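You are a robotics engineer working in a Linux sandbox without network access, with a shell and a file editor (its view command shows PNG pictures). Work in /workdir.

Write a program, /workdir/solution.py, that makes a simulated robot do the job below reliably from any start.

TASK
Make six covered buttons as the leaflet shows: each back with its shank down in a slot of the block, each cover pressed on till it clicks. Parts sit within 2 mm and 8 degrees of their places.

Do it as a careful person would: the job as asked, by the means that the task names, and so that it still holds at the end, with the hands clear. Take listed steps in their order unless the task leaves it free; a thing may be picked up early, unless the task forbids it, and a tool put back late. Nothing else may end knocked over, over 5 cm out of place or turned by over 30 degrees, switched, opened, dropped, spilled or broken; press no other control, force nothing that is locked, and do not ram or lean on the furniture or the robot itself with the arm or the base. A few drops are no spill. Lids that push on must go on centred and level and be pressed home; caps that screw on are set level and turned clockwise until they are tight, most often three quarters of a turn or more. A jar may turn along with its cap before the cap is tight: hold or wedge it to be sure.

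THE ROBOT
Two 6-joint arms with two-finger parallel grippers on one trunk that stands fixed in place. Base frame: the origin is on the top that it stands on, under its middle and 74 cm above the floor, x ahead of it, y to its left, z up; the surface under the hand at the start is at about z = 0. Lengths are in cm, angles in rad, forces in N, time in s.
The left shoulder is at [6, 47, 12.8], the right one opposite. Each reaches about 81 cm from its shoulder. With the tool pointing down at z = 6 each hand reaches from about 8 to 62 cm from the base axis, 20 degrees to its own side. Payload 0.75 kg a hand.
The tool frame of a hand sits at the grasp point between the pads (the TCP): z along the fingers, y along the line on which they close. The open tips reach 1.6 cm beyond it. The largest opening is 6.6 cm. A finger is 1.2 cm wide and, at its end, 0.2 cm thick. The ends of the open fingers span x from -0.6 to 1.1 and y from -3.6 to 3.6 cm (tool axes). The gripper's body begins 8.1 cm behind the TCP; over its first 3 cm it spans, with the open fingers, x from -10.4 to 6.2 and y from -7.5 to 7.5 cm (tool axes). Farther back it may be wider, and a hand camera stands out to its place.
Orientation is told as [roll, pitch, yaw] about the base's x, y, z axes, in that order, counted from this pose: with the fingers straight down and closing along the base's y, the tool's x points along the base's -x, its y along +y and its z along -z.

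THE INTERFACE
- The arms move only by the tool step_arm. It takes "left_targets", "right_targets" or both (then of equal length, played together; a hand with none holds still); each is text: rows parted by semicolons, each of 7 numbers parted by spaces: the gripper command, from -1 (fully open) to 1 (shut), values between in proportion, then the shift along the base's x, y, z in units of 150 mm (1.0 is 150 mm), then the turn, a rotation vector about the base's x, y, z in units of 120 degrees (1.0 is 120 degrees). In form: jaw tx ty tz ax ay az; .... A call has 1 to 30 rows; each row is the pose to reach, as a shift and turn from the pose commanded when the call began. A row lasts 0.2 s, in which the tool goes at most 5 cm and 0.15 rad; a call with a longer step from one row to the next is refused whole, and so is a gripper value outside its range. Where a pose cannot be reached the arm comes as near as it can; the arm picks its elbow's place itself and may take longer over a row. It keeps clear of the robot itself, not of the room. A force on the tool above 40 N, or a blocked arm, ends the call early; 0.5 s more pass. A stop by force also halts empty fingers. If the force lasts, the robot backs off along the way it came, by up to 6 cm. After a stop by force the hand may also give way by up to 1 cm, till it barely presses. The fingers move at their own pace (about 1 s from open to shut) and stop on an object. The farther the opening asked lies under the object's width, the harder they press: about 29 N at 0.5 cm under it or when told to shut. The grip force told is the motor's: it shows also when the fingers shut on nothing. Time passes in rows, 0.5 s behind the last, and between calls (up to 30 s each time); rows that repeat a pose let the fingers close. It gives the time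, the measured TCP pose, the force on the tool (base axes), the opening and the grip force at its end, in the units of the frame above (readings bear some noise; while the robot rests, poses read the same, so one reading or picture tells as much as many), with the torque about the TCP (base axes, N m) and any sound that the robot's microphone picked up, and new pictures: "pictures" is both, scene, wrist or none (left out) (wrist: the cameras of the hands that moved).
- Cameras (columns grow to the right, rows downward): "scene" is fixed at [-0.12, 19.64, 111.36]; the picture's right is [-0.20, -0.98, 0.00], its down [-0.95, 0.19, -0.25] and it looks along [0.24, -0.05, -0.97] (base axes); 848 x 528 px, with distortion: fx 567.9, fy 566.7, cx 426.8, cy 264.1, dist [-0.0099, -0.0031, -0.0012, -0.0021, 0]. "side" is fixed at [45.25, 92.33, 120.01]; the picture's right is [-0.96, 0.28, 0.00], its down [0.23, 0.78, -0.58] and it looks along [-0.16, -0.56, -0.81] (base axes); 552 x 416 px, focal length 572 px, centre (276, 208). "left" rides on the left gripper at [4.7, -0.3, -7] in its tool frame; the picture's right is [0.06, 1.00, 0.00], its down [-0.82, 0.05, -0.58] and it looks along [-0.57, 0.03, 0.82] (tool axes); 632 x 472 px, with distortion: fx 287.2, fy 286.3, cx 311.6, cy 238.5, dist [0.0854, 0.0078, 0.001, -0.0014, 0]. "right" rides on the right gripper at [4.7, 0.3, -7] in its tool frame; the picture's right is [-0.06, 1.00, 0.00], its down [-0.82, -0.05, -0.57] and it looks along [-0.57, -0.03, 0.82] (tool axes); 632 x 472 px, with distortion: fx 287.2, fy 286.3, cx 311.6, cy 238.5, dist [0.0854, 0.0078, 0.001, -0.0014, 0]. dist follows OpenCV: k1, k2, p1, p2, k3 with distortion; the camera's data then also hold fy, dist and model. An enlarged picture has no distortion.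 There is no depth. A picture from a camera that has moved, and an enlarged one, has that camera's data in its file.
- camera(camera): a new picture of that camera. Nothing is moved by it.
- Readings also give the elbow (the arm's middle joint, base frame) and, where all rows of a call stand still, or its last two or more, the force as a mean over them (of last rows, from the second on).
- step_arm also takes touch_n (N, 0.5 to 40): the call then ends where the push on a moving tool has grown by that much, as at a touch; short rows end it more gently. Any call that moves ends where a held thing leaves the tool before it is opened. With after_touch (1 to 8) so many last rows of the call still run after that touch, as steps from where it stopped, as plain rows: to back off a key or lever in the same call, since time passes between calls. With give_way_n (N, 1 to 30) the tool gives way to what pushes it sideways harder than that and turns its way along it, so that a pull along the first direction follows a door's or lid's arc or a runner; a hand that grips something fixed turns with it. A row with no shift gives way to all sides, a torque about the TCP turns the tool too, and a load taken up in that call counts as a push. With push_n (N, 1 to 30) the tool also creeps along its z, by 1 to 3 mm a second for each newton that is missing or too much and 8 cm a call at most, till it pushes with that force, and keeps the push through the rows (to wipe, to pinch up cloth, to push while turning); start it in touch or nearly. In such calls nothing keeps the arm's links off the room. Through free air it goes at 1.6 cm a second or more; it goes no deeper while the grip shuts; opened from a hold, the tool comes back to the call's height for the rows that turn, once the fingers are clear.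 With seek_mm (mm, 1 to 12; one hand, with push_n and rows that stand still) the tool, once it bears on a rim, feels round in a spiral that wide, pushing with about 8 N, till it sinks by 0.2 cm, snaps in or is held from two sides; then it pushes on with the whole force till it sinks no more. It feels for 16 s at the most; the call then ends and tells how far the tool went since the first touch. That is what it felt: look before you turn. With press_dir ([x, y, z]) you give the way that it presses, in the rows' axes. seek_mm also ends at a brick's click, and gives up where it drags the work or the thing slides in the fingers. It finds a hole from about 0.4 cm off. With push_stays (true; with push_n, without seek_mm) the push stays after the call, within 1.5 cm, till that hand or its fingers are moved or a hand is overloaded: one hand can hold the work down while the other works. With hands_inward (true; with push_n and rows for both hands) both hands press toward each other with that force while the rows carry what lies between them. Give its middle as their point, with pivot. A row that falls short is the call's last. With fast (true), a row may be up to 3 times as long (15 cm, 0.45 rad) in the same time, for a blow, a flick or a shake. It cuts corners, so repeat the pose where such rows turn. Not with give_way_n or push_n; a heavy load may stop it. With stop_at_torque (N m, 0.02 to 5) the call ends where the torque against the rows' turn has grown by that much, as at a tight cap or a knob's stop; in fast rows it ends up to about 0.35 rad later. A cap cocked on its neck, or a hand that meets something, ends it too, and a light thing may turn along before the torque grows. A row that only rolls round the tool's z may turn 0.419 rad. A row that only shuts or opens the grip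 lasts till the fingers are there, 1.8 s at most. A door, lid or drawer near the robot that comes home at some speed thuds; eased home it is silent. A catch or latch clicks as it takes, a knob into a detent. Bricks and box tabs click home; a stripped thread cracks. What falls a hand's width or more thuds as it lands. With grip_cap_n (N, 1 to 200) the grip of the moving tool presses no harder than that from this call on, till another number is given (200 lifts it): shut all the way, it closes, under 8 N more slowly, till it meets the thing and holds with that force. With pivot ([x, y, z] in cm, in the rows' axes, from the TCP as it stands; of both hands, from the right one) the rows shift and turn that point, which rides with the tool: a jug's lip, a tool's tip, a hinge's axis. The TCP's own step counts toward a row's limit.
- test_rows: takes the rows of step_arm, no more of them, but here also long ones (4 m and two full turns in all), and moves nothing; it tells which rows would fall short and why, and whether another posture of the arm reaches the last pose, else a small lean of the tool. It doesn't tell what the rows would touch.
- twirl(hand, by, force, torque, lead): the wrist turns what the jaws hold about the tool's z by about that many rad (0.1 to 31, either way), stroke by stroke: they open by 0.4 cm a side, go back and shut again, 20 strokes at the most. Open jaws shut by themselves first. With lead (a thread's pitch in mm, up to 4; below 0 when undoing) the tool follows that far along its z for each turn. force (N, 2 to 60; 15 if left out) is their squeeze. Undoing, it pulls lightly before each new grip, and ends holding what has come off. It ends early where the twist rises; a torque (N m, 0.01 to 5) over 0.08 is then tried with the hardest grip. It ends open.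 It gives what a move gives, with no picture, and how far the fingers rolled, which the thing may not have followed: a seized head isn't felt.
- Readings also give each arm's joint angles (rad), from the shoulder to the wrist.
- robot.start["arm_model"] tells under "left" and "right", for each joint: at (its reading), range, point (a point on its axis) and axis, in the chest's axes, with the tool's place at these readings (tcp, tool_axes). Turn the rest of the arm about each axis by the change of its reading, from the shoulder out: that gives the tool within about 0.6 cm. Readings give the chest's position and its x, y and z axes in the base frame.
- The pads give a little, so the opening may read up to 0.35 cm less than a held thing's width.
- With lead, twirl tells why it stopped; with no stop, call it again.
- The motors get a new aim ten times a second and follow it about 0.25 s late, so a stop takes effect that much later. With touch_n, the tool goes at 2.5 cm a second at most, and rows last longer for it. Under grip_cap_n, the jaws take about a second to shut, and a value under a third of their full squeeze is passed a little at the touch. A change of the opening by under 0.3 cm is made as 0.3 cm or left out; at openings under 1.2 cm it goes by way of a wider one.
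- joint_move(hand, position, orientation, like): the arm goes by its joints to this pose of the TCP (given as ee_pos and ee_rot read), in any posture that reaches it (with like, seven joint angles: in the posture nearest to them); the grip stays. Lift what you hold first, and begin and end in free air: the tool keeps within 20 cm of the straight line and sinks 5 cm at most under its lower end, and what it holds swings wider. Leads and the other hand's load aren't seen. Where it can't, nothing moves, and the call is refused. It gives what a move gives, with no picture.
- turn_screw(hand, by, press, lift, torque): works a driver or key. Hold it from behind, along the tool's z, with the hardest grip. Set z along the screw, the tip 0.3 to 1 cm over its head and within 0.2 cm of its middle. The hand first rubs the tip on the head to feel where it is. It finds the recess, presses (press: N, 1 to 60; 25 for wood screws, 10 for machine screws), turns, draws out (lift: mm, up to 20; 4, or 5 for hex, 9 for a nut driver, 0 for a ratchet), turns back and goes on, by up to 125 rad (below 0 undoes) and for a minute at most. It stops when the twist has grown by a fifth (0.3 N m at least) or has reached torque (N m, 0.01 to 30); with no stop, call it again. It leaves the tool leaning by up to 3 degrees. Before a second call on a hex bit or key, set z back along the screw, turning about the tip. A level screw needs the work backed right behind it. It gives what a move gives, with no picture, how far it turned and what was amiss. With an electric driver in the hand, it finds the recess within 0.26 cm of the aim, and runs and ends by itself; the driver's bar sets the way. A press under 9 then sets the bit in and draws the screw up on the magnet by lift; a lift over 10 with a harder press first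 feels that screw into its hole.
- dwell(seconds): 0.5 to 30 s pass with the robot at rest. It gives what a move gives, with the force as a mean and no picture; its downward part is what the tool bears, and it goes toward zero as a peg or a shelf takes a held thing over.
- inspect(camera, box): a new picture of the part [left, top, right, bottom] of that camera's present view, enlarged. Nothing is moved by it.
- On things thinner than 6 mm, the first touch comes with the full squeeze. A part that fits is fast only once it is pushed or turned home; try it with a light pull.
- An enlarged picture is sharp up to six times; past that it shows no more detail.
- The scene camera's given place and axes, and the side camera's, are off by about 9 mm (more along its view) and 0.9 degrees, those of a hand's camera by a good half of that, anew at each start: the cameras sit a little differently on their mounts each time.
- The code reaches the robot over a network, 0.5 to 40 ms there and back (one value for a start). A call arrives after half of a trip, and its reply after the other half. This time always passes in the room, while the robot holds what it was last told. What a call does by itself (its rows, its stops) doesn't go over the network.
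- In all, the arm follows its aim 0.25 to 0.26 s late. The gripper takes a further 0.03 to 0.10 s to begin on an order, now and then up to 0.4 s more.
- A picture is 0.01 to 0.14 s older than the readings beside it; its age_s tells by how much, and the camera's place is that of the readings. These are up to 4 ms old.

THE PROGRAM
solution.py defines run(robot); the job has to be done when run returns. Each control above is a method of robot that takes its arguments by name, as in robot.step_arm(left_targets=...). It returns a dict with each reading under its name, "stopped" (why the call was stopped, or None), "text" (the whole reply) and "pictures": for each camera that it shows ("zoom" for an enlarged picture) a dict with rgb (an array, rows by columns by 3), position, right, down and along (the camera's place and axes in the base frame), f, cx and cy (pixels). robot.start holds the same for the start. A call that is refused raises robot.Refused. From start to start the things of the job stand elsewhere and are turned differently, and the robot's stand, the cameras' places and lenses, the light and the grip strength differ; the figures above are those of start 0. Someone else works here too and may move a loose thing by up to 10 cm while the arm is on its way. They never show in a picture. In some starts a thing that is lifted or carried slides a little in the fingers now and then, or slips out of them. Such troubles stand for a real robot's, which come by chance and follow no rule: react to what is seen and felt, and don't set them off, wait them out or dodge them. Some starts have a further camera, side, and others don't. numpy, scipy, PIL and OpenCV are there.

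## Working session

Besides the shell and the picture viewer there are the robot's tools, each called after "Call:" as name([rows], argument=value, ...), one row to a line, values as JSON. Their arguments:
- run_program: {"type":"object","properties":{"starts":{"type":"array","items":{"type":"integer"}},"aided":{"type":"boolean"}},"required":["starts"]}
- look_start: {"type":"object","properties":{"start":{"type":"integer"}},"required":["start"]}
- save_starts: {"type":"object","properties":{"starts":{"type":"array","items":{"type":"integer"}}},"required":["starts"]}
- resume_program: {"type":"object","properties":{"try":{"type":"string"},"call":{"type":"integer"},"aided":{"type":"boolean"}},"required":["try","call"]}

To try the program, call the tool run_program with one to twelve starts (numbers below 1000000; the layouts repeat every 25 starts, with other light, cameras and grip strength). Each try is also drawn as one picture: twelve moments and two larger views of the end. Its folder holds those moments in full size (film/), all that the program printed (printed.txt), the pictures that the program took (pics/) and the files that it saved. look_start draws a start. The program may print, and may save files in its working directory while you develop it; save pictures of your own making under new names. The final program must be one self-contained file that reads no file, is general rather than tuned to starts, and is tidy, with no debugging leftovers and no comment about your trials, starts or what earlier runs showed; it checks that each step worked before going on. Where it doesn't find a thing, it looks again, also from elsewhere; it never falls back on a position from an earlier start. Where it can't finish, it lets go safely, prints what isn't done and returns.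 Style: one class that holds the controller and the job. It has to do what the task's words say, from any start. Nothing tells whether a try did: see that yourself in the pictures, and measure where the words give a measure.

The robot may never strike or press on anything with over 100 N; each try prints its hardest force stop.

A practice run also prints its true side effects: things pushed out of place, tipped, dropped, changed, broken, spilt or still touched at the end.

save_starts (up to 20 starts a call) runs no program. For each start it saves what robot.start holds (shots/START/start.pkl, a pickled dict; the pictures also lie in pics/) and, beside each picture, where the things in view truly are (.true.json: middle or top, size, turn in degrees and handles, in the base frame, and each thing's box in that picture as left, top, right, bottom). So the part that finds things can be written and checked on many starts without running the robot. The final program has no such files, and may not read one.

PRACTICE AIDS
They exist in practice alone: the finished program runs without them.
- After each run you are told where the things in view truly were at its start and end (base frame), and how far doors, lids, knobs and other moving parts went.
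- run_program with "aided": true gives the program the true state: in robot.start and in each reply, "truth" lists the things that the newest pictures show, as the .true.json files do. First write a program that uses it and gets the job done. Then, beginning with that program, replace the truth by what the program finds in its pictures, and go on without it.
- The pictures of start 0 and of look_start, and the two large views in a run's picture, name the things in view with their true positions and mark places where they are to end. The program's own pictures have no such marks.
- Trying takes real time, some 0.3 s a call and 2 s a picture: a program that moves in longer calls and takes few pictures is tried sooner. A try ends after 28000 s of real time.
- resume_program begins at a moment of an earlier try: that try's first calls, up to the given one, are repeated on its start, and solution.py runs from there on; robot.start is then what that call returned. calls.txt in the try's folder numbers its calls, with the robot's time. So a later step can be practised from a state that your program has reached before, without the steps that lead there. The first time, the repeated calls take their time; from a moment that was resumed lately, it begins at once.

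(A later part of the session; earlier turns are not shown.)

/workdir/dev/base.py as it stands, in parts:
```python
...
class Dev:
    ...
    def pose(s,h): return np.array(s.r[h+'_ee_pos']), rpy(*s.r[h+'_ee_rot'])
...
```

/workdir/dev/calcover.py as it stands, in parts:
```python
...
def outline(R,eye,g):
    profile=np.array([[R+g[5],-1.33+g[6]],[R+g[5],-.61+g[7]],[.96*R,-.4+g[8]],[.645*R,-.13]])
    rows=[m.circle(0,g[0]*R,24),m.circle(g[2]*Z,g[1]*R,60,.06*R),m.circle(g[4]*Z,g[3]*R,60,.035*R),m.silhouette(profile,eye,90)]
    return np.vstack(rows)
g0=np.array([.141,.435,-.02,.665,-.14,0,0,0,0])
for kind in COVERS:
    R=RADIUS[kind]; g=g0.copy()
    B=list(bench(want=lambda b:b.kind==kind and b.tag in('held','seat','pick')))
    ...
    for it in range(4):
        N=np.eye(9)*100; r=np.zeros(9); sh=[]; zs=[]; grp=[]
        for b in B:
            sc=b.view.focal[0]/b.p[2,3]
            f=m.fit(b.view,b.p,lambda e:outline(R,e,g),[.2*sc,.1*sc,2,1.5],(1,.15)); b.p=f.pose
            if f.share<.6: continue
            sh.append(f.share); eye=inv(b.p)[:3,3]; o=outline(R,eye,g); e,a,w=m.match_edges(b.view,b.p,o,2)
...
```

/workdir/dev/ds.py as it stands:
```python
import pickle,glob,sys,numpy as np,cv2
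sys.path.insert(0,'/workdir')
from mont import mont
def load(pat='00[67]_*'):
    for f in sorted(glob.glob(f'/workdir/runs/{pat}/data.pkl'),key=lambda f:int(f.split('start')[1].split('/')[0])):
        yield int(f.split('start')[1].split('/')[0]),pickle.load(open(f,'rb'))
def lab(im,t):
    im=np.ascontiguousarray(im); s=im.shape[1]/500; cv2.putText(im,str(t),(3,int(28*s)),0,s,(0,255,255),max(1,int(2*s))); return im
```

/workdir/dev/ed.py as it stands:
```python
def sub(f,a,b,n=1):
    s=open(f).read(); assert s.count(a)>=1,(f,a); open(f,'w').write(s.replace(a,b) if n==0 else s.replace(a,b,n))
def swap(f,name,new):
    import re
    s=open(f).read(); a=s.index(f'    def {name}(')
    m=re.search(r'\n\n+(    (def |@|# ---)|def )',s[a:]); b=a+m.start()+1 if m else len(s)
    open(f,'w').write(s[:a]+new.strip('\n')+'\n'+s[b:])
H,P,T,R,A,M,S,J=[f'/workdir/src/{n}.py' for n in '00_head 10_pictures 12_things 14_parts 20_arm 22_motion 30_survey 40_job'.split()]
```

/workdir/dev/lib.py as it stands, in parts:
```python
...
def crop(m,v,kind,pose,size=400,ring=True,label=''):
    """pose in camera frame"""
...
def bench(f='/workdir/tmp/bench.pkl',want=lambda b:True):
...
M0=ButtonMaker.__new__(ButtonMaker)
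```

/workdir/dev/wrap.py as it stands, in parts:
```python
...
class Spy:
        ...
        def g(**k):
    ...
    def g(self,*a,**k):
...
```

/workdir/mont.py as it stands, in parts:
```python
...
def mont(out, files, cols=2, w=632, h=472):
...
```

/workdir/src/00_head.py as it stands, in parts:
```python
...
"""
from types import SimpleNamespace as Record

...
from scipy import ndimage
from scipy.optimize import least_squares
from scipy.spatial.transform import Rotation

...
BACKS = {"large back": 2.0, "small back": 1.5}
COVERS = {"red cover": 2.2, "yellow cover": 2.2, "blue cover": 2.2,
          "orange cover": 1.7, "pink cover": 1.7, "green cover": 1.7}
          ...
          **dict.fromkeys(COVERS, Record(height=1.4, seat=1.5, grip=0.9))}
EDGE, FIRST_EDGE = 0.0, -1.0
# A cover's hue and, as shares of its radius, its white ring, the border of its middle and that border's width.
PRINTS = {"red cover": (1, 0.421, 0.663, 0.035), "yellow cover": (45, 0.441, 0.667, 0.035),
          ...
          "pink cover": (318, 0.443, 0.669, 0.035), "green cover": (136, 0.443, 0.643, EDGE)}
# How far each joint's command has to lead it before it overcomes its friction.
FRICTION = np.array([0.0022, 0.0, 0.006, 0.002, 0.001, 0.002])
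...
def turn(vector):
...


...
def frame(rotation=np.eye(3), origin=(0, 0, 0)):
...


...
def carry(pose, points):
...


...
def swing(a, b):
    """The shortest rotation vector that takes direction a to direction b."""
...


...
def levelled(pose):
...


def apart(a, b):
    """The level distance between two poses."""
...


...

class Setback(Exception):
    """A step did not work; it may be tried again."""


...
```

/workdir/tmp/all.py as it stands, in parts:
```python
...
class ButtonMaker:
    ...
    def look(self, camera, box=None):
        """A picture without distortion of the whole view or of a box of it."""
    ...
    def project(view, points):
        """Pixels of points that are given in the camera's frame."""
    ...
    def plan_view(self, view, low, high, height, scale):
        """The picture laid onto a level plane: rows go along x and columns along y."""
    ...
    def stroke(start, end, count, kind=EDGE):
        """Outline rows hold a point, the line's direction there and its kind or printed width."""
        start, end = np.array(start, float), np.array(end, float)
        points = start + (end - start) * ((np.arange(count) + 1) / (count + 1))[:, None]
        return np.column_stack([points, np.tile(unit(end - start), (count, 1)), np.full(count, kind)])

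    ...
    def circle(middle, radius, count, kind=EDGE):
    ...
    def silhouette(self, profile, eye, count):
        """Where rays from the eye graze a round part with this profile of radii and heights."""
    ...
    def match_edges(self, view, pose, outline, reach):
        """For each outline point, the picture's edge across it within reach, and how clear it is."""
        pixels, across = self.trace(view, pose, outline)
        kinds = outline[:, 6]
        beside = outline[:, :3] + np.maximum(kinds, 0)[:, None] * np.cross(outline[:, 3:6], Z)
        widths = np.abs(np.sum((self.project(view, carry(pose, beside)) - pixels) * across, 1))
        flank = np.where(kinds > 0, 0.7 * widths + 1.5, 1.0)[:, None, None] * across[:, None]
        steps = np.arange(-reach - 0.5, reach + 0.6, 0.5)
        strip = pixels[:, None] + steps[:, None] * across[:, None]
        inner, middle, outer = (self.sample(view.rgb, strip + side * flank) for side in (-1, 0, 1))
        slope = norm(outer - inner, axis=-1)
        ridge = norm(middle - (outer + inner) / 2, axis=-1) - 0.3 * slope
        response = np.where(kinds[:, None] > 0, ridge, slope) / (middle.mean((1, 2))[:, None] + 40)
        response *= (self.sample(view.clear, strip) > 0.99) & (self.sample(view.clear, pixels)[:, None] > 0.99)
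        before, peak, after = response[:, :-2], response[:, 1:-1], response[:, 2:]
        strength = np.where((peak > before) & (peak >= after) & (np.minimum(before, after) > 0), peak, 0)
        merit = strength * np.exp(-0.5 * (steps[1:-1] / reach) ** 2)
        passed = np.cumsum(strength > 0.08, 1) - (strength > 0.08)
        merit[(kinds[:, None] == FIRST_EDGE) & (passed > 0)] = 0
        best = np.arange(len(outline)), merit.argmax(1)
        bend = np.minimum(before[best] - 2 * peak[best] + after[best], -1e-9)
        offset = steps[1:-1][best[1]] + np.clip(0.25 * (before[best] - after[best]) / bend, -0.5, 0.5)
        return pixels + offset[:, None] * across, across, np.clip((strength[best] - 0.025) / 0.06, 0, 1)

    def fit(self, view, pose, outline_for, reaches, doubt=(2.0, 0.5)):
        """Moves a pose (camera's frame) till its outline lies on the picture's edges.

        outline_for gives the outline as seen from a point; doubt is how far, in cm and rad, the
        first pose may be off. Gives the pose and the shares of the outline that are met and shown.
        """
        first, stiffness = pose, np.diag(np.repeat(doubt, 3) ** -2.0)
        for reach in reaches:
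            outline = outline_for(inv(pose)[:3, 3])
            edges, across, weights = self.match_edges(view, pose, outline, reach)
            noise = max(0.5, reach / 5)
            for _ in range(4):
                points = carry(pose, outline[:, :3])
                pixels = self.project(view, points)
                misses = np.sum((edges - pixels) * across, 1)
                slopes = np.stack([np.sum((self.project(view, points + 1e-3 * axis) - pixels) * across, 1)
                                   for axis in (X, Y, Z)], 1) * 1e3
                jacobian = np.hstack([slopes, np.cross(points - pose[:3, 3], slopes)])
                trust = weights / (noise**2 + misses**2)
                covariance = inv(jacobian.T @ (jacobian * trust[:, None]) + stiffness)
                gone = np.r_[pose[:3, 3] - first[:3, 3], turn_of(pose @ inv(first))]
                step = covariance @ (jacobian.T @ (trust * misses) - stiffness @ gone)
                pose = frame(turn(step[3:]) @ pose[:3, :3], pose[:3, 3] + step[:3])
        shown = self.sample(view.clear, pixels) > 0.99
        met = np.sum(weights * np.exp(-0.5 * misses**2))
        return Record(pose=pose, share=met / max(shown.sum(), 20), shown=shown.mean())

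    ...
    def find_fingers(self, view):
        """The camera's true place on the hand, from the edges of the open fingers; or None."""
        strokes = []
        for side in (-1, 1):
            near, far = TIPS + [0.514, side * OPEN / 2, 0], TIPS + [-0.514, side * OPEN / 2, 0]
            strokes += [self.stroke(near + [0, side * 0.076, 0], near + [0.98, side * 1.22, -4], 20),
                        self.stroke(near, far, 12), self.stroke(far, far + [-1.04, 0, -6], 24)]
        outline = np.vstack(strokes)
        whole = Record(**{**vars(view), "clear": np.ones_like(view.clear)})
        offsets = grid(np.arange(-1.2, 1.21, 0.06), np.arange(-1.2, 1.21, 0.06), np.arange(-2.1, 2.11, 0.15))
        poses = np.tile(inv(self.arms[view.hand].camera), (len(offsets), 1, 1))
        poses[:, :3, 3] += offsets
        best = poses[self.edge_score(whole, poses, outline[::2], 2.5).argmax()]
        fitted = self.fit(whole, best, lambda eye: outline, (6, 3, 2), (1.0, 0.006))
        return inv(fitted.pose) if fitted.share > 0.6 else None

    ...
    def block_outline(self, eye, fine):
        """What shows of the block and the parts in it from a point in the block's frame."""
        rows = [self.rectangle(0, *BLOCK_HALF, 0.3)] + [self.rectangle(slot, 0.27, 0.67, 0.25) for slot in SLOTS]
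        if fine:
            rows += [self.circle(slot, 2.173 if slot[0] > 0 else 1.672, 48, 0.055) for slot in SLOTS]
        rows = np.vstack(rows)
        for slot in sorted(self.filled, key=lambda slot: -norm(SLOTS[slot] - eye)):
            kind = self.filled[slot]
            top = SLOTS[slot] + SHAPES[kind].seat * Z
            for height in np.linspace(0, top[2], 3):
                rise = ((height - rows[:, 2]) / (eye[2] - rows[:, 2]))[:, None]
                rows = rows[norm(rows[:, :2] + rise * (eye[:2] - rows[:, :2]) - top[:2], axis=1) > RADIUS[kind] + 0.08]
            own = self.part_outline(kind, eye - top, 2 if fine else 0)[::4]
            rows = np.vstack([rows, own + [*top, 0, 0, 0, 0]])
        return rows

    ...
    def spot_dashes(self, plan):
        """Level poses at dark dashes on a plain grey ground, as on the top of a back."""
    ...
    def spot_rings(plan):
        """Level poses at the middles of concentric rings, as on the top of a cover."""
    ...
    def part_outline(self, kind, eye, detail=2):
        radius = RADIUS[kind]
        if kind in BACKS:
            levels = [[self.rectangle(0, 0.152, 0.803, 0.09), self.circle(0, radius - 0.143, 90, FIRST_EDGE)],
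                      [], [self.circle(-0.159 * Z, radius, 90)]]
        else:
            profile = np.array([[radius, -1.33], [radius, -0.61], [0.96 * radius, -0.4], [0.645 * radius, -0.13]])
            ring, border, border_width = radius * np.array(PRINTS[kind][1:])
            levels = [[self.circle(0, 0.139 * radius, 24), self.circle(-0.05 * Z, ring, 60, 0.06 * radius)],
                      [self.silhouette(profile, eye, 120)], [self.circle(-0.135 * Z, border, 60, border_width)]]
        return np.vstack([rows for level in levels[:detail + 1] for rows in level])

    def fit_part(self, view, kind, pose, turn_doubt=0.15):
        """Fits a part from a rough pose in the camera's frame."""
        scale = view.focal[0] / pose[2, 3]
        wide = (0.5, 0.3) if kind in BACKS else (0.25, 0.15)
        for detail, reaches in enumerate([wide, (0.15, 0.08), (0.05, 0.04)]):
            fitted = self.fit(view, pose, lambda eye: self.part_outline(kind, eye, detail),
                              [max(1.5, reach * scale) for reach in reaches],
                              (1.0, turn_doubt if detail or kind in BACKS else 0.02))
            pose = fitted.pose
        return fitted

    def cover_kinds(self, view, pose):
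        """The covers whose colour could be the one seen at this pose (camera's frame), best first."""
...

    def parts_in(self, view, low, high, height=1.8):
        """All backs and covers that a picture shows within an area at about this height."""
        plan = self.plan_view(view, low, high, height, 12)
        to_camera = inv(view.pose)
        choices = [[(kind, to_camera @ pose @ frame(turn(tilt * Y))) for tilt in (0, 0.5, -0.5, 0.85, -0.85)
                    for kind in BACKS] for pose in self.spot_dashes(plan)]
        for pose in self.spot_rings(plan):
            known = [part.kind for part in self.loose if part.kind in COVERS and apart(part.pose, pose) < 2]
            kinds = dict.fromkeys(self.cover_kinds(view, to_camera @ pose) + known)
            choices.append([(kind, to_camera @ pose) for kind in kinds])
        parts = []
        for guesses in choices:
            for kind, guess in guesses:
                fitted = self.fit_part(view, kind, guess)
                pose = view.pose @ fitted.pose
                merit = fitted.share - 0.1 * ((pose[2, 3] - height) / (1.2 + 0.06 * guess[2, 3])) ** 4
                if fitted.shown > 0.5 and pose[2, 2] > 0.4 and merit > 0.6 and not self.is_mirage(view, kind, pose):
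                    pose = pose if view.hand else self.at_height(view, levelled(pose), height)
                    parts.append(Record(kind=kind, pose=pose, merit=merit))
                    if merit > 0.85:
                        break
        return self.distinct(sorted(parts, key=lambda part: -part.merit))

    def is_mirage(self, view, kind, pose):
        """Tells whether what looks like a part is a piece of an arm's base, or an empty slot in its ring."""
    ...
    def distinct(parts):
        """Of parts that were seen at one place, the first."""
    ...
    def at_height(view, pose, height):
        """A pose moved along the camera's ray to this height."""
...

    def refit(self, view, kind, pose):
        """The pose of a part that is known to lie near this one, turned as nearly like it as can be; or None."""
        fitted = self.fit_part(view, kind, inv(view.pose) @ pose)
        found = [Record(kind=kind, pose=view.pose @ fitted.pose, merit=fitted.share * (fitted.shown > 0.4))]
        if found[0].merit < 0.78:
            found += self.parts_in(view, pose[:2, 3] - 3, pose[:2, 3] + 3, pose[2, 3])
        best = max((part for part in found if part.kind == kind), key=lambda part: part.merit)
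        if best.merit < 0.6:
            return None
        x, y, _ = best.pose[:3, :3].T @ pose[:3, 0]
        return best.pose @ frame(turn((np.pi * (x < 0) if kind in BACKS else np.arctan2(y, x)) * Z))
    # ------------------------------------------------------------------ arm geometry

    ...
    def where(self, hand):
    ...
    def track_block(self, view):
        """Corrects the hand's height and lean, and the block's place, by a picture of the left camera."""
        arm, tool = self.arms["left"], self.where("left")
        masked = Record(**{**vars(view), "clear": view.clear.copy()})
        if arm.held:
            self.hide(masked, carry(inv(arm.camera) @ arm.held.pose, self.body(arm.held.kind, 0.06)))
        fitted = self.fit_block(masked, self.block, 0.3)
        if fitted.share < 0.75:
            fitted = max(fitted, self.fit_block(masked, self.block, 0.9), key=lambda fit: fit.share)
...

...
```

View /workdir/tmp/m.png

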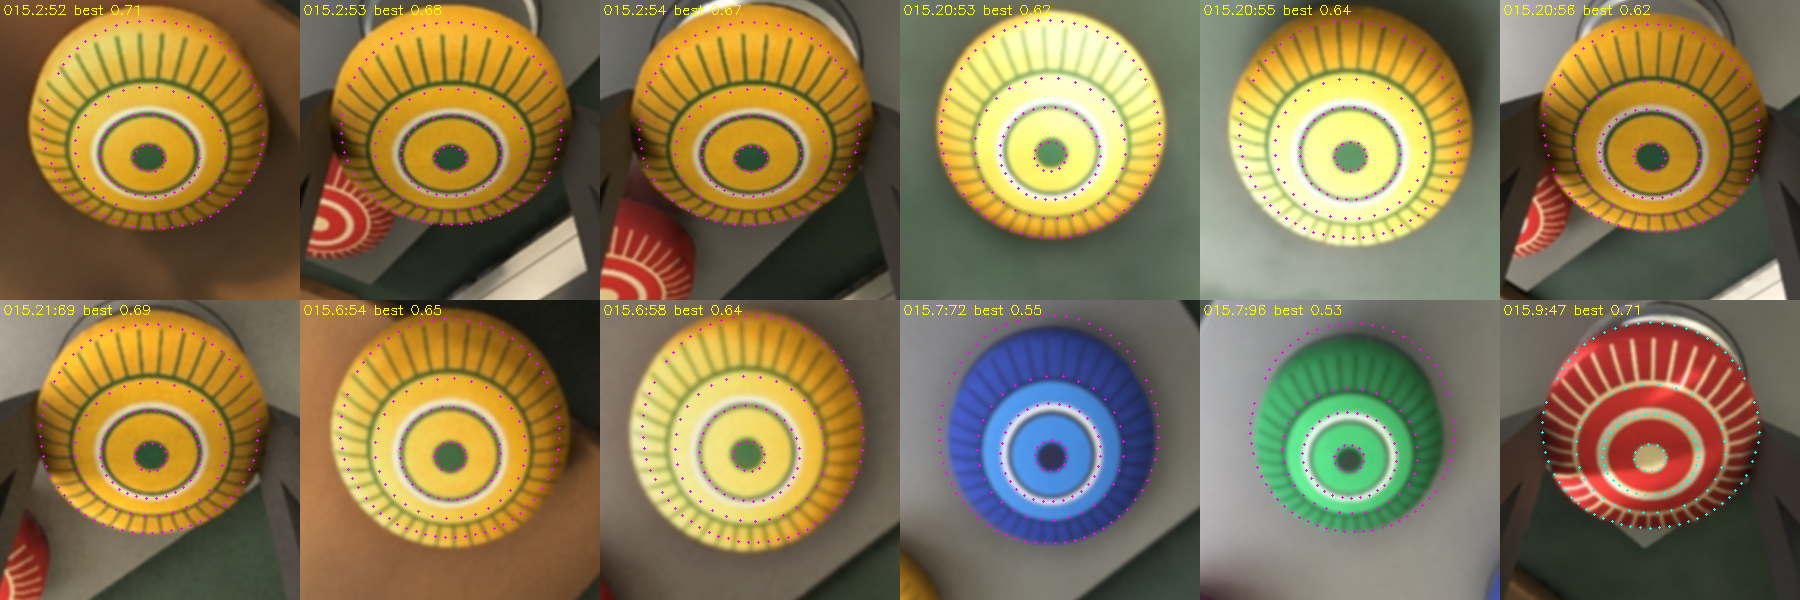

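```bash
cd /workdir/dev && python3 - <<'E'
from ed import *
sub(P,'''        """Outline rows hold a point, the line's direction there and its kind or printed width."""
''','''        """Outline rows hold a point, the line's direction there and its kind."""
''')
sub(P,'''        beside = outline[:, :3] + np.maximum(kinds, 0)[:, None] * np.cross(outline[:, 3:6], Z)
        widths = np.abs(np.sum((self.project(view, carry(pose, beside)) - pixels) * across, 1))
        flank = np.where(kinds > 0, 0.7 * widths + 1.5, 1.0)[:, None, None] * across[:, None]
''','''        beside = outline[:, :3] + 0.05 * np.cross(outline[:, 3:6], Z)
        widths = np.abs(np.sum((self.project(view, carry(pose, beside)) - pixels) * across, 1, keepdims=True))
        flank = (np.where(np.isin(kinds, (DARK_LINE, WHITE_LINE)), widths + 1.5, 1.0) * across)[:, None]
''')
sub(P,"kinds = outline[:, 6]\n","kinds = outline[:, 6:]\n")
sub(P,'''        slope = norm(outer - inner, axis=-1)
        ridge = norm(middle - (outer + inner) / 2, axis=-1) - 0.3 * slope
        response = np.where(kinds[:, None] > 0, ridge, slope) / (middle.mean((1, 2))[:, None] + 40)
''','''        dark = (outer + inner - 2 * middle).mean(-1) - 0.5 * np.abs((outer - inner).mean(-1))
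        white = 2 * middle.min(-1) - outer.min(-1) - inner.min(-1)
        response = np.select([kinds == DARK_LINE, kinds == WHITE_LINE], [dark, white], norm(outer - inner, axis=-1))
        response /= middle.mean((1, 2))[:, None] + 40
''')
sub(P,"merit[(kinds[:, None] == FIRST_EDGE)","merit[(kinds == FIRST_EDGE)")
sub(T,"48, 0.055)","48, DARK_LINE)")
sub(H,"EDGE, FIRST_EDGE = 0.0, -1.0\n","EDGE, FIRST_EDGE, DARK_LINE, WHITE_LINE = range(4)\n")
s=open(H).read(); a=s.index("# A cover's hue"); b=s.index("# How far each joint")
open(H,'w').write(s[:a]+'''# A cover's hue, its white ring and the border of its middle as shares of its radius, and that border's look.
PRINTS = {"red cover": (1, 0.425, 0.663, WHITE_LINE), "yellow cover": (45, 0.441, 0.667, DARK_LINE),
          "blue cover": (218, 0.441, 0.647, EDGE), "orange cover": (23, 0.442, 0.667, DARK_LINE),
          "pink cover": (318, 0.443, 0.669, DARK_LINE), "green cover": (136, 0.443, 0.643, EDGE)}
# Where a fit begins: factors on the distance, each with tilts about the part's x and y axes.
VARIANTS = [(1, 0, 0), (1, 0, 0.45), (1, 0, -0.45), (0.93, 0, 0), (1.07, 0, 0),
            (1, 0.4, 0), (1, -0.4, 0), (1, 0, 0.85), (1, 0, -0.85)]
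'''+s[b:])
sub(R,'''            ring, border, border_width = radius * np.array(PRINTS[kind][1:])
            levels = [[self.circle(0, 0.139 * radius, 24), self.circle(-0.05 * Z, ring, 60, 0.06 * radius)],
                      [self.silhouette(profile, eye, 120)], [self.circle(-0.135 * Z, border, 60, border_width)]]
''','''            _, ring, border, look = PRINTS[kind]
            levels = [[self.circle(0, 0.139 * radius, 24), self.circle(-0.05 * Z, ring * radius, 60, WHITE_LINE)],
                      [self.silhouette(profile, eye, 120), self.circle(-0.135 * Z, border * radius, 60, look)], []]
''')
s=open('calcover.py').read()
s=s.replace("60,.06*R)","60,WHITE_LINE)").replace("60,.035*R)","60,PRINTS[kind][3])").replace("g=g0.copy()","g=g0.copy(); g[[1,3]]=PRINTS[kind][1:3]").replace("N=np.eye(9)*100","N=np.diag([100,100,100,100,100,1e8,1e8,1e8,1e8])").replace("[.2*sc,.1*sc,2,1.5]","[.1*sc,2,1.5]").replace("f.share<.6","f.share<.75")
open('calcover.py','w').write(s)
E
python3 calcover.py; python3 evalfit.py c
```

```text
red cover 49 53 [ 0.143  0.437 -0.077  0.663 -0.139 -0.    -0.    -0.     0.   ] share [0.986 0.905 0.94  0.787] z [-0.078 -0.061 -0.033  0.001  0.337]
yellow cover 50 50 [ 0.137  0.439 -0.047  0.666 -0.134 -0.     0.    -0.     0.   ] share [0.987 0.989 0.966 0.808] z [0.004 0.014 0.023 0.036 0.039]
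blue cover 58 58 [ 0.138  0.442 -0.049  0.644 -0.134 -0.    -0.    -0.     0.   ] share [0.99  0.99  0.987 0.835] z [-0.063 -0.015  0.006  0.008  0.235]
orange cover 53 53 [ 0.137  0.444 -0.048  0.67  -0.135 -0.     0.    -0.     0.   ] share [0.99  0.982 0.977 0.822] z [-0.068 -0.054 -0.035 -0.011  0.087]
pink cover 60 61 [ 0.137  0.445 -0.051  0.671 -0.133  0.    -0.    -0.     0.   ] share [0.989 0.987 0.965 0.811] z [-0.105 -0.062 -0.015  0.007  0.068]
green cover 62 62 [ 0.138  0.446 -0.046  0.643 -0.135  0.     0.     0.    -0.   ] share [0.99  0.993 0.984 0.821] z [-0.171 -0.09  -0.045  0.019  0.341]
red cover conv 0.73 best [0.54 0.93 0.98] wrong [0.13 0.32 0.95] seat [-0.06 -0.01  1.04] loose [0.07 0.1  0.63] heldy [0.   0.02 0.04]
yellow cover conv 0.83 best [0.92 0.98 0.99] wrong [0.15 0.3  0.97] seat [-0.02  0.01  0.03] loose [0.11 0.13 0.14] heldy [-0.01  0.02  0.03]
blue cover conv 0.85 best [0.91 0.98 0.99] wrong [0.19 0.34 0.96] seat [-0.09 -0.    0.12] loose [0.05 0.09 0.11] heldy [-0.01  0.02  0.03]
orange cover conv 0.76 best [0.91 0.98 0.99] wrong [0.21 0.38 0.98] seat [-0.06 -0.01  0.1 ] loose [0.02 0.1  0.23] heldy [-0.01  0.02  0.03]
pink cover conv 0.75 best [0.83 0.98 0.99] wrong [0.11 0.4  0.95] seat [-0.1   0.01  0.99] loose [0.02 0.12 1.15] heldy [-0.01  0.01  0.02]
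green cover conv 0.7 best [0.33 0.97 0.99] wrong [0.24 0.45 0.98] seat [-0.16  0.01  0.48] loose [-0.03  0.11  1.16] heldy [0.   0.02 0.02]
74
```

View /workdir/tmp/m.png

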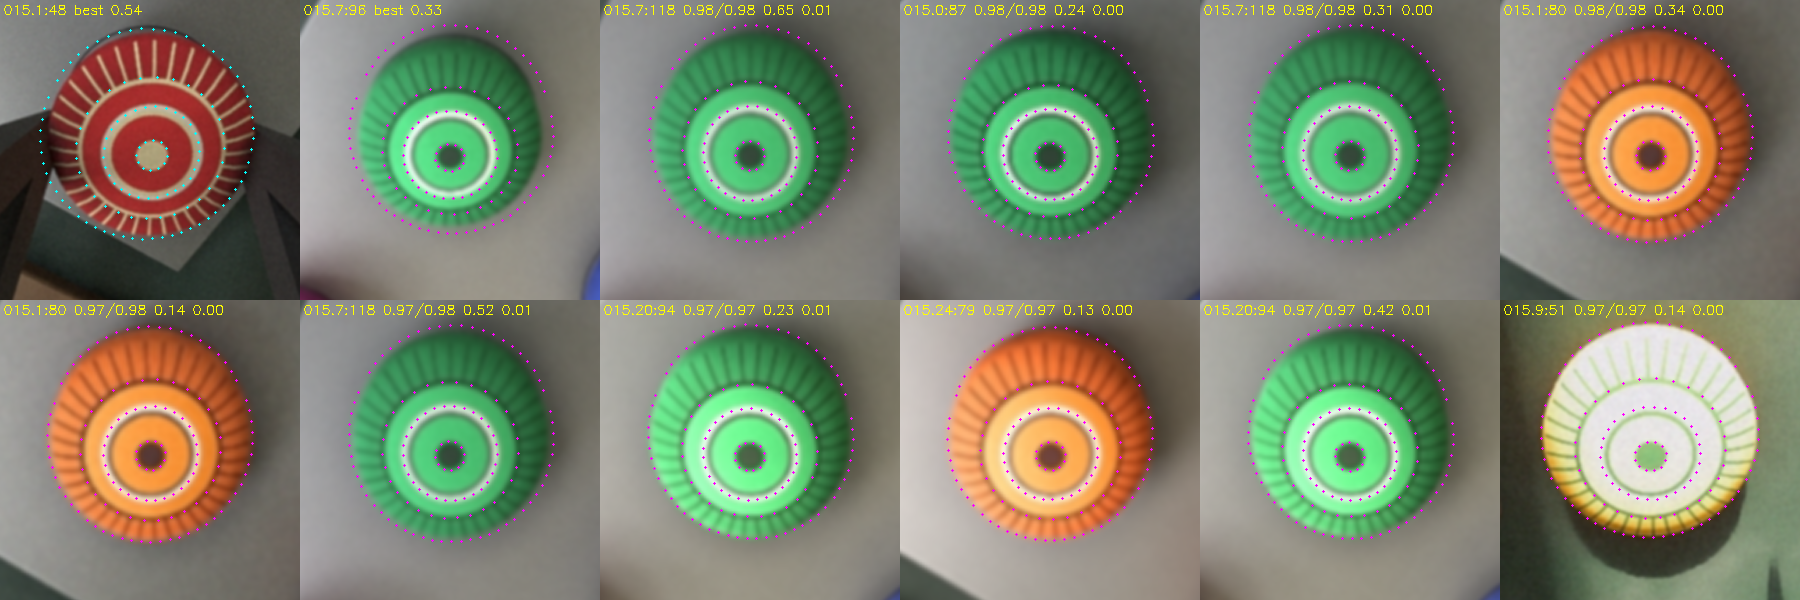

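```bash
cd /workdir/dev && python3 - <<'E'
from ed import *
sub(P,"def fit(self, view, pose, outline_for, reaches, doubt=(2.0, 0.5)):","def fit(self, view, pose, outline_for, reaches, doubt, spins=True):")
sub(P,'''        first pose may be off. Gives the pose and the shares of the outline that are met and shown.
''','''        first pose may be off; without spins it is not turned about its own z. Gives the pose and
        the shares of the outline that are met and shown.
''')
sub(P,'''np.diag(np.repeat(doubt, 3) ** -2.0)
''','''np.diag(np.repeat(doubt, 3) ** -2.0)
        stiffness[3:, 3:] += (not spins) * 1e6 * np.outer(pose[:3, 2], pose[:3, 2])
''')
sub(R,"(1.0, turn_doubt if detail or kind in BACKS else 0.02))","(1.0, 0.15 if detail or kind in BACKS else 0.02), kind in BACKS)")
sub(R,"pose, turn_doubt=0.15)","pose)")
sub('calcover.py',"(1,.15))","(1,.15),False)")
E
python3 calcover.py; python3 evalfit.py c
```

```text
red cover 53 53 [ 0.144  0.438 -0.077  0.663 -0.14  -0.    -0.    -0.     0.   ] share [0.992 0.931 0.99  0.812] z [-0.082 -0.063 -0.031 -0.004  0.07 ]
yellow cover 50 50 [ 0.137  0.439 -0.047  0.666 -0.135 -0.     0.    -0.     0.   ] share [0.988 0.994 0.984 0.829] z [0.001 0.015 0.026 0.035 0.046]
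blue cover 58 58 [ 0.138  0.442 -0.049  0.644 -0.134 -0.    -0.    -0.     0.   ] share [0.991 0.992 0.992 0.839] z [-0.071 -0.015  0.006  0.008  0.028]
orange cover 53 53 [ 0.137  0.444 -0.048  0.67  -0.135 -0.     0.    -0.     0.   ] share [0.99  0.986 0.986 0.826] z [-0.07  -0.054 -0.04  -0.012  0.087]
pink cover 61 61 [ 0.137  0.445 -0.051  0.672 -0.134  0.    -0.    -0.     0.   ] share [0.989 0.993 0.973 0.82 ] z [-0.109 -0.064 -0.024  0.005  0.06 ]
green cover 62 62 [ 0.138  0.446 -0.046  0.643 -0.134  0.     0.     0.    -0.   ] share [0.991 0.995 0.99  0.824] z [-0.172 -0.087 -0.046 -0.     0.021]
red cover conv 0.84 best [0.79 0.93 0.98] wrong [0.22 0.33 0.82] seat [-0.06 -0.02  0.1 ] loose [0.07 0.1  0.16] heldy [0.   0.02 0.04]
yellow cover conv 0.85 best [0.93 0.98 0.99] wrong [0.2  0.3  0.46] seat [-0.02  0.01  0.03] loose [0.11 0.14 0.15] heldy [-0.01  0.02  0.03]
blue cover conv 0.88 best [0.92 0.98 0.99] wrong [0.19 0.31 0.74] seat [-0.08 -0.    0.02] loose [0.05 0.09 0.11] heldy [-0.01  0.02  0.03]
orange cover conv 0.81 best [0.91 0.98 0.99] wrong [0.27 0.38 0.92] seat [-0.06 -0.03  0.1 ] loose [0.02 0.1  0.23] heldy [-0.01  0.02  0.03]
pink cover conv 0.78 best [0.82 0.98 0.99] wrong [0.25 0.39 0.65] seat [-0.1  -0.01  0.08] loose [0.01 0.12 0.15] heldy [-0.01  0.01  0.02]
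green cover conv 0.82 best [0.93 0.97 0.99] wrong [0.29 0.42 0.91] seat [-0.16 -0.02  0.04] loose [-0.03  0.07  0.14] heldy [0.   0.02 0.02]
16
```

View /workdir/tmp/m.png

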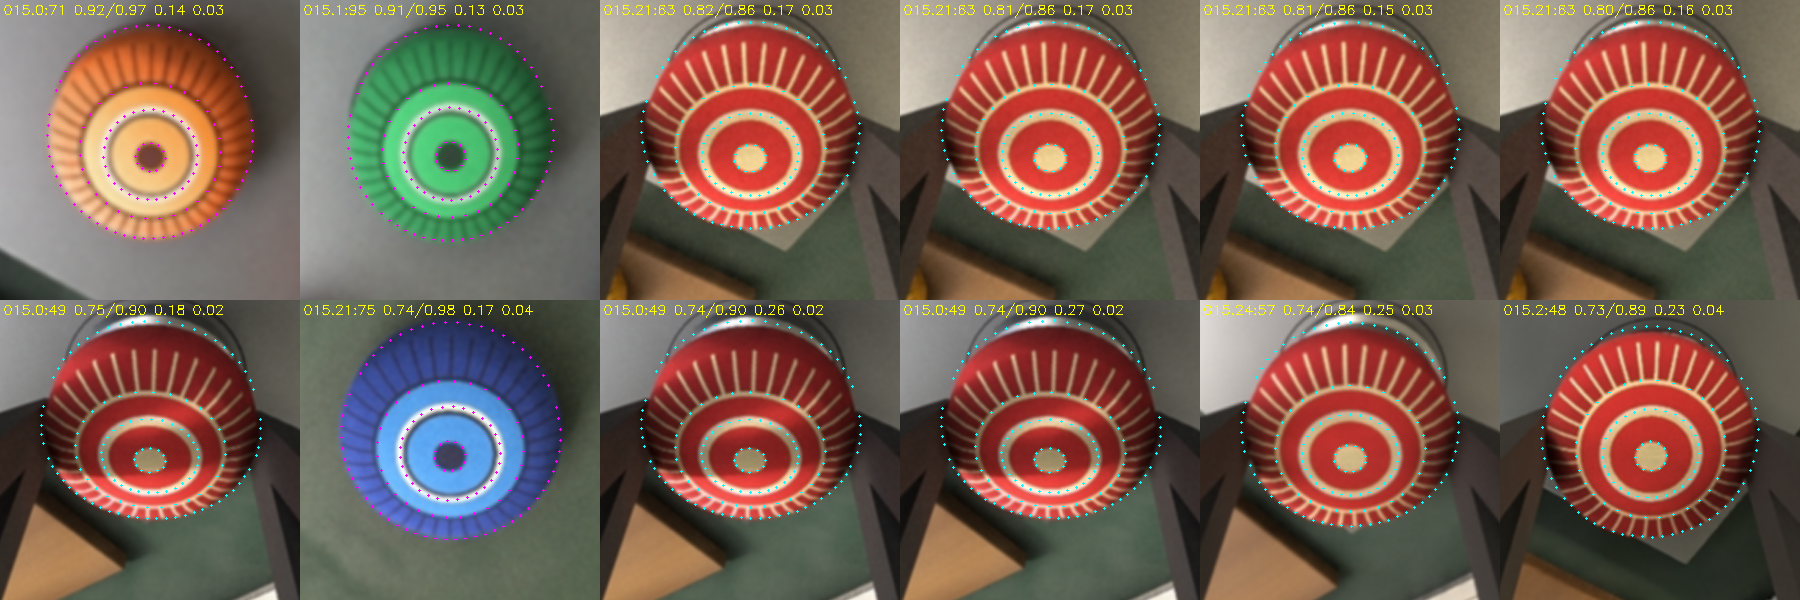

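```bash
cd /workdir/dev && python3 - <<'E'
from ed import *
sub(P,"beside = outline[:, :3] + 0.05 * np.cross","beside = outline[:, :3] + np.where(kinds == WHITE_LINE, 0.09, 0.05) * np.cross")
swap(R,'parts_in','''
    def search_part(self, view, kinds, pose, spare):
        """The part of one of these kinds that fits best near a pose, within about spare of its height."""
        guess, best = inv(view.pose) @ pose, Record(kind=None, pose=pose, merit=0.0)
        for (distance, *tilt), kind in product(VARIANTS, kinds):
            fitted = self.fit_part(view, kind, frame(guess[:3, :3] @ turn([*tilt, 0]), distance * guess[:3, 3]))
            found = view.pose @ fitted.pose
            merit = fitted.share - 0.1 * ((found - pose)[2, 3] / (spare + 0.06 * guess[2, 3])) ** 4
            if merit > best.merit and fitted.shown > 0.45 and found[2, 2] > 0.4:
                best = Record(kind=kind, pose=found, merit=merit)
            if best.merit > 0.87:
                break
        return best

    def parts_in(self, view, low, high, height=1.8):
        """All backs and covers that a picture shows within an area at about this height."""
        plan = self.plan_view(view, low, high, height, 12)
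        parts = [self.search_part(view, BACKS, pose, 1.2) for pose in self.spot_dashes(plan)]
        for pose in self.spot_rings(plan):
            known = [part.kind for part in self.loose if part.kind in COVERS and apart(part.pose, pose) < 2]
            kinds = dict.fromkeys(self.cover_kinds(view, inv(view.pose) @ pose) + known)
            parts.append(self.search_part(view, kinds, pose, 1.2))
        parts = [part for part in parts if part.merit > 0.6 and not self.is_mirage(view, part.kind, part.pose)]
        for part in [] if view.hand else parts:
            part.pose = self.at_height(view, levelled(part.pose), height)
        return self.distinct(sorted(parts, key=lambda part: -part.merit))
''')
swap(R,'refit','''
    def refit(self, view, kind, pose):
        """The pose of a part that is known to lie near this one, turned as nearly like it as can be; or None."""
        plan = self.plan_view(changed(view, pose=inv(pose) @ view.pose), [-2.5, -2.5], [2.5, 2.5], 0, 16)
        spots = self.spot_dashes(plan) if kind in BACKS else self.spot_rings(plan)
        best = max((self.search_part(view, [kind], pose @ spot, 1.0) for spot in [np.eye(4), *spots]),
                   key=lambda part: part.merit)
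        if best.merit < 0.6:
            return None
        x, y, _ = best.pose[:3, :3].T @ pose[:3, 0]
        return best.pose @ frame(turn((np.pi * (x < 0) if kind in BACKS else np.arctan2(y, x)) * Z))
''')
sub(H,"from types","from itertools import product\nfrom types")
sub(H,"from scipy.optimize import least_squares\n","")
sub(H,"class Setback(",'''def changed(record, **fields):
    return Record(**{**vars(record), **fields})


class Setback(''')
sub(T,'Record(**{**vars(view), "clear": np.ones_like(view.clear)})',"changed(view, clear=np.ones_like(view.clear))")
sub(S,'Record(**{**vars(view), "clear": view.clear.copy()})',"changed(view, clear=view.clear.copy())")
E
python3 calcover.py
cat > evalfit.py <<'E'
from lib import *
from collections import defaultdict
m=M0; rng=np.random.default_rng(0); D=defaultdict(list); bad=[]
fam=COVERS if sys.argv[1]=='c' else BACKS
_s=m.search_part; last=[]
def sp(*a): last.append(_s(*a)); return last[-1]
m.search_part=sp
def rf(b,p):
    last.clear(); m.refit(b.view,b.kind,b.view.pose@p); f=max(last,key=lambda f:f.merit); return Record(pose=inv(b.view.pose)@f.pose,share=f.merit)
for b in bench(*sys.argv[2:],want=lambda b:b.kind in fam):
    fs=[rf(b,b.pose)]+[rf(b,b.pose@frame(turn(rng.normal(0,.12,3)),rng.normal(0,.3,3))) for _ in range(2)]
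    best=max(fs,key=lambda f:f.share); b.f=best
    D[b.kind,'best'].append(best.share)
    for f in fs:
        ok=norm((f.pose-best.pose)[:3,3])<.12 and norm(swing(f.pose[:3,2],best.pose[:3,2]))<.06
        D[b.kind,'conv'].append(ok)
        if not ok:
            D[b.kind,'wrong'].append(f.share)
            if f.share>.6: bad.append((f.share,crop(m,b.view,b.kind,f.pose,300,label=f'{b.id} {f.share:.2f}/{best.share:.2f} {norm((f.pose-best.pose)[:3,3]):.2f} {norm(swing(f.pose[:3,2],best.pose[:3,2])):.2f}')))
    if best.share<.7: bad.append((2,crop(m,b.view,b.kind,best.pose,300,label=f'{b.id} best {best.share:.2f}')))
    q=inv(b.ref)@best.pose
    if b.tag in('seat','loose'): D[b.kind,b.tag].append(q[2,3])
    if b.tag=='held': D[b.kind,'heldy'].append(q[1,3])
for k in fam:
    print(k,'conv',np.mean(D[k,'conv']).round(2),*[f'{t} {np.percentile(D[k,t],[0,50,100]).round(2)}' for t in('best','wrong','seat','loose','heldy') if D[k,t]])
bad.sort(key=lambda x:-x[0]); print(len(bad))
if bad: mont(f'../tmp/m{sys.argv[1]}.png',[x[1] for x in bad[:12]],6,300,300)
E
time (python3 evalfit.py c > ../tmp/c.txt & python3 evalfit.py b; wait; cat ../tmp/c.txt)
```

```text
red cover 53 53 [ 0.144  0.425 -0.054  0.664 -0.141 -0.    -0.    -0.     0.   ] share [0.992 0.99  0.982 0.814] z [-0.067 -0.052 -0.025  0.007  0.077]
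yellow cover 50 50 [ 0.137  0.441 -0.05   0.666 -0.135 -0.     0.    -0.     0.   ] share [0.988 0.978 0.983 0.829] z [-0.002  0.014  0.023  0.036  0.048]
blue cover 58 58 [ 0.138  0.445 -0.052  0.644 -0.134 -0.    -0.    -0.    -0.   ] share [0.991 0.988 0.992 0.838] z [-0.078 -0.017  0.002  0.005  0.025]
orange cover 53 53 [ 0.137  0.444 -0.051  0.67  -0.135 -0.     0.    -0.     0.   ] share [0.99  0.955 0.986 0.826] z [-0.07  -0.052 -0.038 -0.009  0.072]
pink cover 61 61 [ 0.137  0.447 -0.054  0.671 -0.133 -0.    -0.    -0.     0.   ] share [0.989 0.98  0.973 0.821] z [-0.111 -0.067 -0.026  0.003  0.062]
green cover 62 62 [ 0.138  0.446 -0.048  0.643 -0.134  0.     0.     0.    -0.   ] share [0.991 0.988 0.99  0.824] z [-0.174 -0.088 -0.046 -0.002  0.024]
large back conv 0.98 best [0.07 0.87 0.95] wrong [0.04 0.49 0.81] seat [-0.06  0.02  0.58] heldy [-0.    0.02  0.03]
small back conv 0.98 best [0.78 0.86 0.94] wrong [0.25 0.66 0.77] seat [-0.12  0.02  0.84] heldy [-0.01  0.02  0.05]
8
red cover conv 1.0 best [0.94 0.97 0.98] seat [-0.06 -0.02  0.09] loose [0.06 0.1  0.16] heldy [0.   0.02 0.04]
yellow cover conv 1.0 best [0.86 0.98 0.99] seat [-0.01  0.01  0.04] loose [0.11 0.14 0.16] heldy [-0.01  0.02  0.03]
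blue cover conv 1.0 best [0.9  0.97 0.99] wrong [0.9 0.9 0.9] seat [-0.07  0.    0.03] loose [0.05 0.1  0.11] heldy [-0.01  0.02  0.03]
orange cover conv 0.97 best [0.5  0.98 0.99] wrong [0.46 0.5  0.92] seat [-0.06 -0.02  0.9 ] loose [0.02 0.1  0.2 ] heldy [-0.01  0.02  0.03]
pink cover conv 1.0 best [0.83 0.97 0.99] wrong [0.63 0.63 0.63] seat [-0.09 -0.01  0.08] loose [0.02 0.12 0.16] heldy [-0.01  0.01  0.02]
green cover conv 1.0 best [0.85 0.97 0.99] wrong [0.61 0.61 0.61] seat [-0.17 -0.03  0.04] loose [-0.07  0.06  0.15] heldy [0.   0.02 0.03]
7
real	5m28.564s
user	10m1.444s
sys	0m0.770s
```

View /workdir/tmp/mb.png

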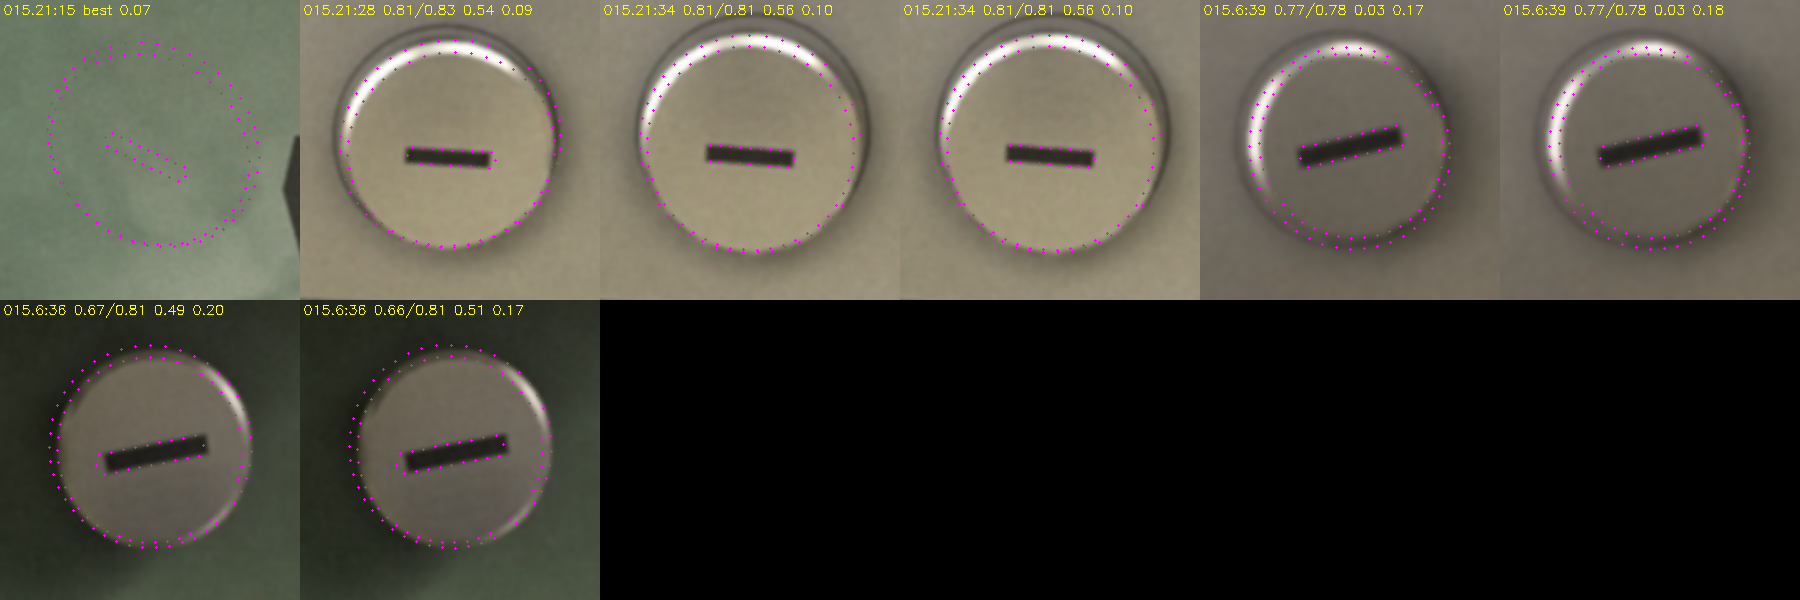

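View /workdir/tmp/mc.png

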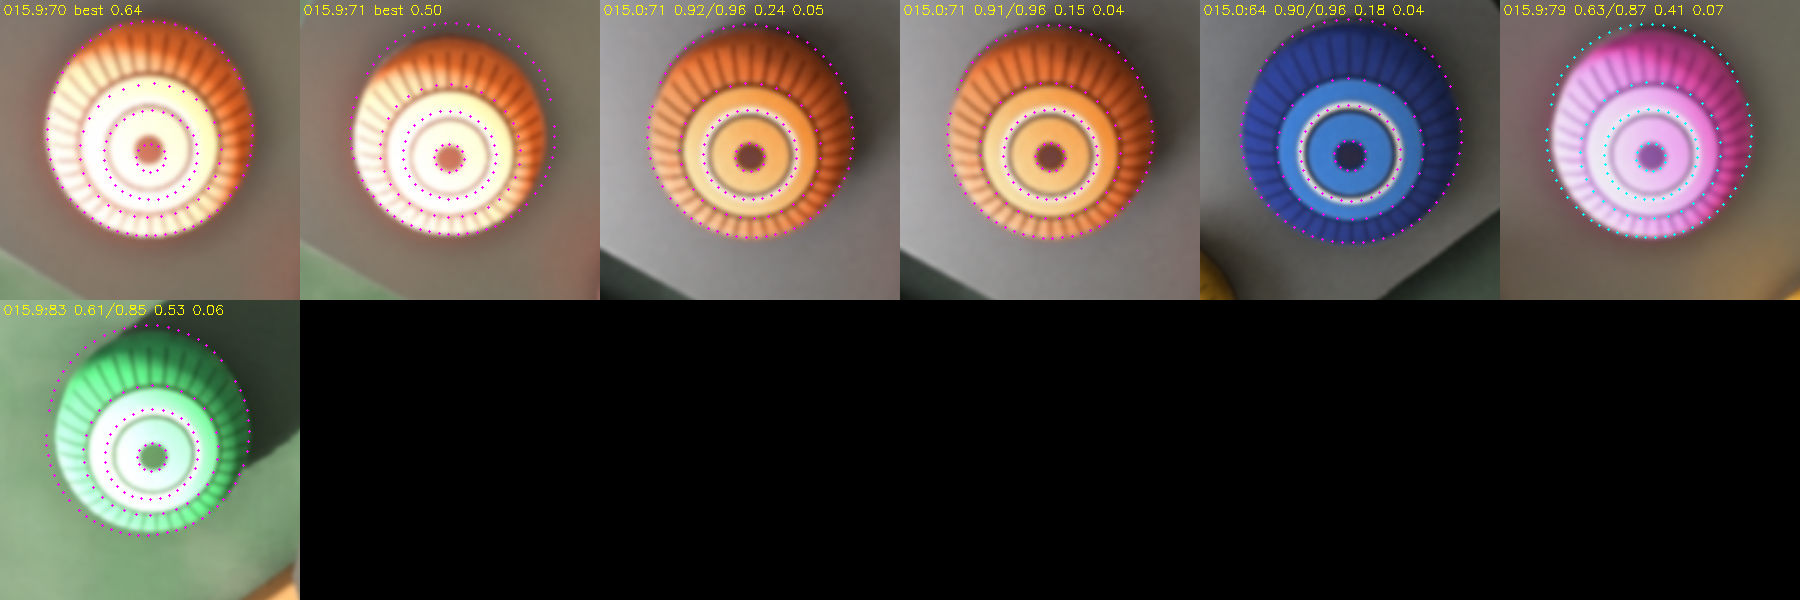

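```bash
cd /workdir/dev && python3 - <<'E'
from ed import *
sub(P,'''        white = 2 * middle.min(-1) - outer.min(-1) - inner.min(-1)
''','''        drops = np.maximum([middle.min(-1) - outer.min(-1), middle.min(-1) - inner.min(-1)], 0)
        white = 2 * np.sqrt(drops.prod(0))
''')
sub(R,'''            levels = [[self.circle(0, 0.139 * radius, 24), self.circle(-0.05 * Z, ring * radius, 60, WHITE_LINE)],
                      [self.silhouette(profile, eye, 120), self.circle(-0.135 * Z, border * radius, 60, look)], []]
''','''            levels = [[self.circle(0, 0.139 * radius, 36), self.circle(-0.05 * Z, ring * radius, 48, WHITE_LINE),
                       self.circle(-0.135 * Z, border * radius, 60, look)], [self.silhouette(profile, eye, 120)], []]
''')
sub(H,"(218, 0.441, 0.647, EDGE)","(218, 0.444, 0.645, EDGE)")
swap(R,'refit','''
    def refit(self, view, kind, pose):
        """The pose of a part that is known to lie near this one, turned as nearly like it as can be; or None."""
        fitted = self.fit_part(view, kind, inv(view.pose) @ pose)
        best = Record(pose=view.pose @ fitted.pose, merit=1.06 * fitted.share * (fitted.shown > 0.4))
        if best.merit < (0.86 if kind in BACKS else 0.95):
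            plan = self.plan_view(changed(view, pose=inv(pose) @ view.pose), [-2.5, -2.5], [2.5, 2.5], 0, 16)
            for spot in [np.eye(4), *(self.spot_dashes(plan) if kind in BACKS else self.spot_rings(plan))]:
                best = max(best, self.search_part(view, [kind], pose @ spot, 1.0), key=lambda part: part.merit)
        if best.merit < 0.62:
            return None
        x, y, _ = best.pose[:3, :3].T @ pose[:3, 0]
        return best.pose @ frame(turn((np.pi * (x < 0) if kind in BACKS else np.arctan2(y, x)) * Z))
''')
sub('evalfit.py',"last.clear(); m.refit","f=m.fit_part(b.view,b.kind,p); last[:]=[Record(pose=b.view.pose@f.pose,merit=1.06*f.share)]; m.refit")
sub('evalfit.py',"range(2)]","range(1)]")
E
time (python3 evalfit.py c > ../tmp/c.txt & python3 evalfit.py b; wait; cat ../tmp/c.txt);  python3 -c "
import cv2,numpy as np
cv2.imwrite('../tmp/m.png',np.vstack([cv2.imread('../tmp/mc.png')[:300],cv2.imread('../tmp/mb.png')[:300]]))"
```

```text
large back conv 0.99 best [0.05 0.92 1.01] wrong [0.04 0.45 0.86] seat [-0.05  0.02  0.55] heldy [-0.    0.02  0.03]
small back conv 0.97 best [0.81 0.91 1.  ] wrong [0.43 0.83 0.89] seat [-0.08  0.02  0.86] heldy [-0.01  0.02  0.05]
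8
red cover conv 1.0 best [0.98 1.02 1.04] seat [-0.06 -0.02  0.1 ] loose [0.07 0.1  0.17] heldy [0.   0.02 0.04]
yellow cover conv 1.0 best [0.8  1.04 1.05] seat [-0.01  0.01  0.04] loose [0.11 0.14 0.16] heldy [-0.01  0.02  0.03]
blue cover conv 1.0 best [0.97 1.04 1.05] seat [-0.07  0.    0.02] loose [0.05 0.1  0.12] heldy [-0.01  0.02  0.03]
orange cover conv 1.0 best [0.89 1.04 1.05] seat [-0.06 -0.03  0.08] loose [0.02 0.09 0.22] heldy [-0.01  0.02  0.03]
pink cover conv 1.0 best [0.87 1.03 1.05] seat [-0.1  -0.01  0.09] loose [0.01 0.11 0.15] heldy [-0.01  0.01  0.02]
green cover conv 1.0 best [0.92 1.03 1.05] seat [-0.17 -0.03  0.04] loose [-0.03  0.06  0.14] heldy [0.   0.02 0.02]
0
real	1m52.645s
user	3m19.087s
sys	0m1.246s
```

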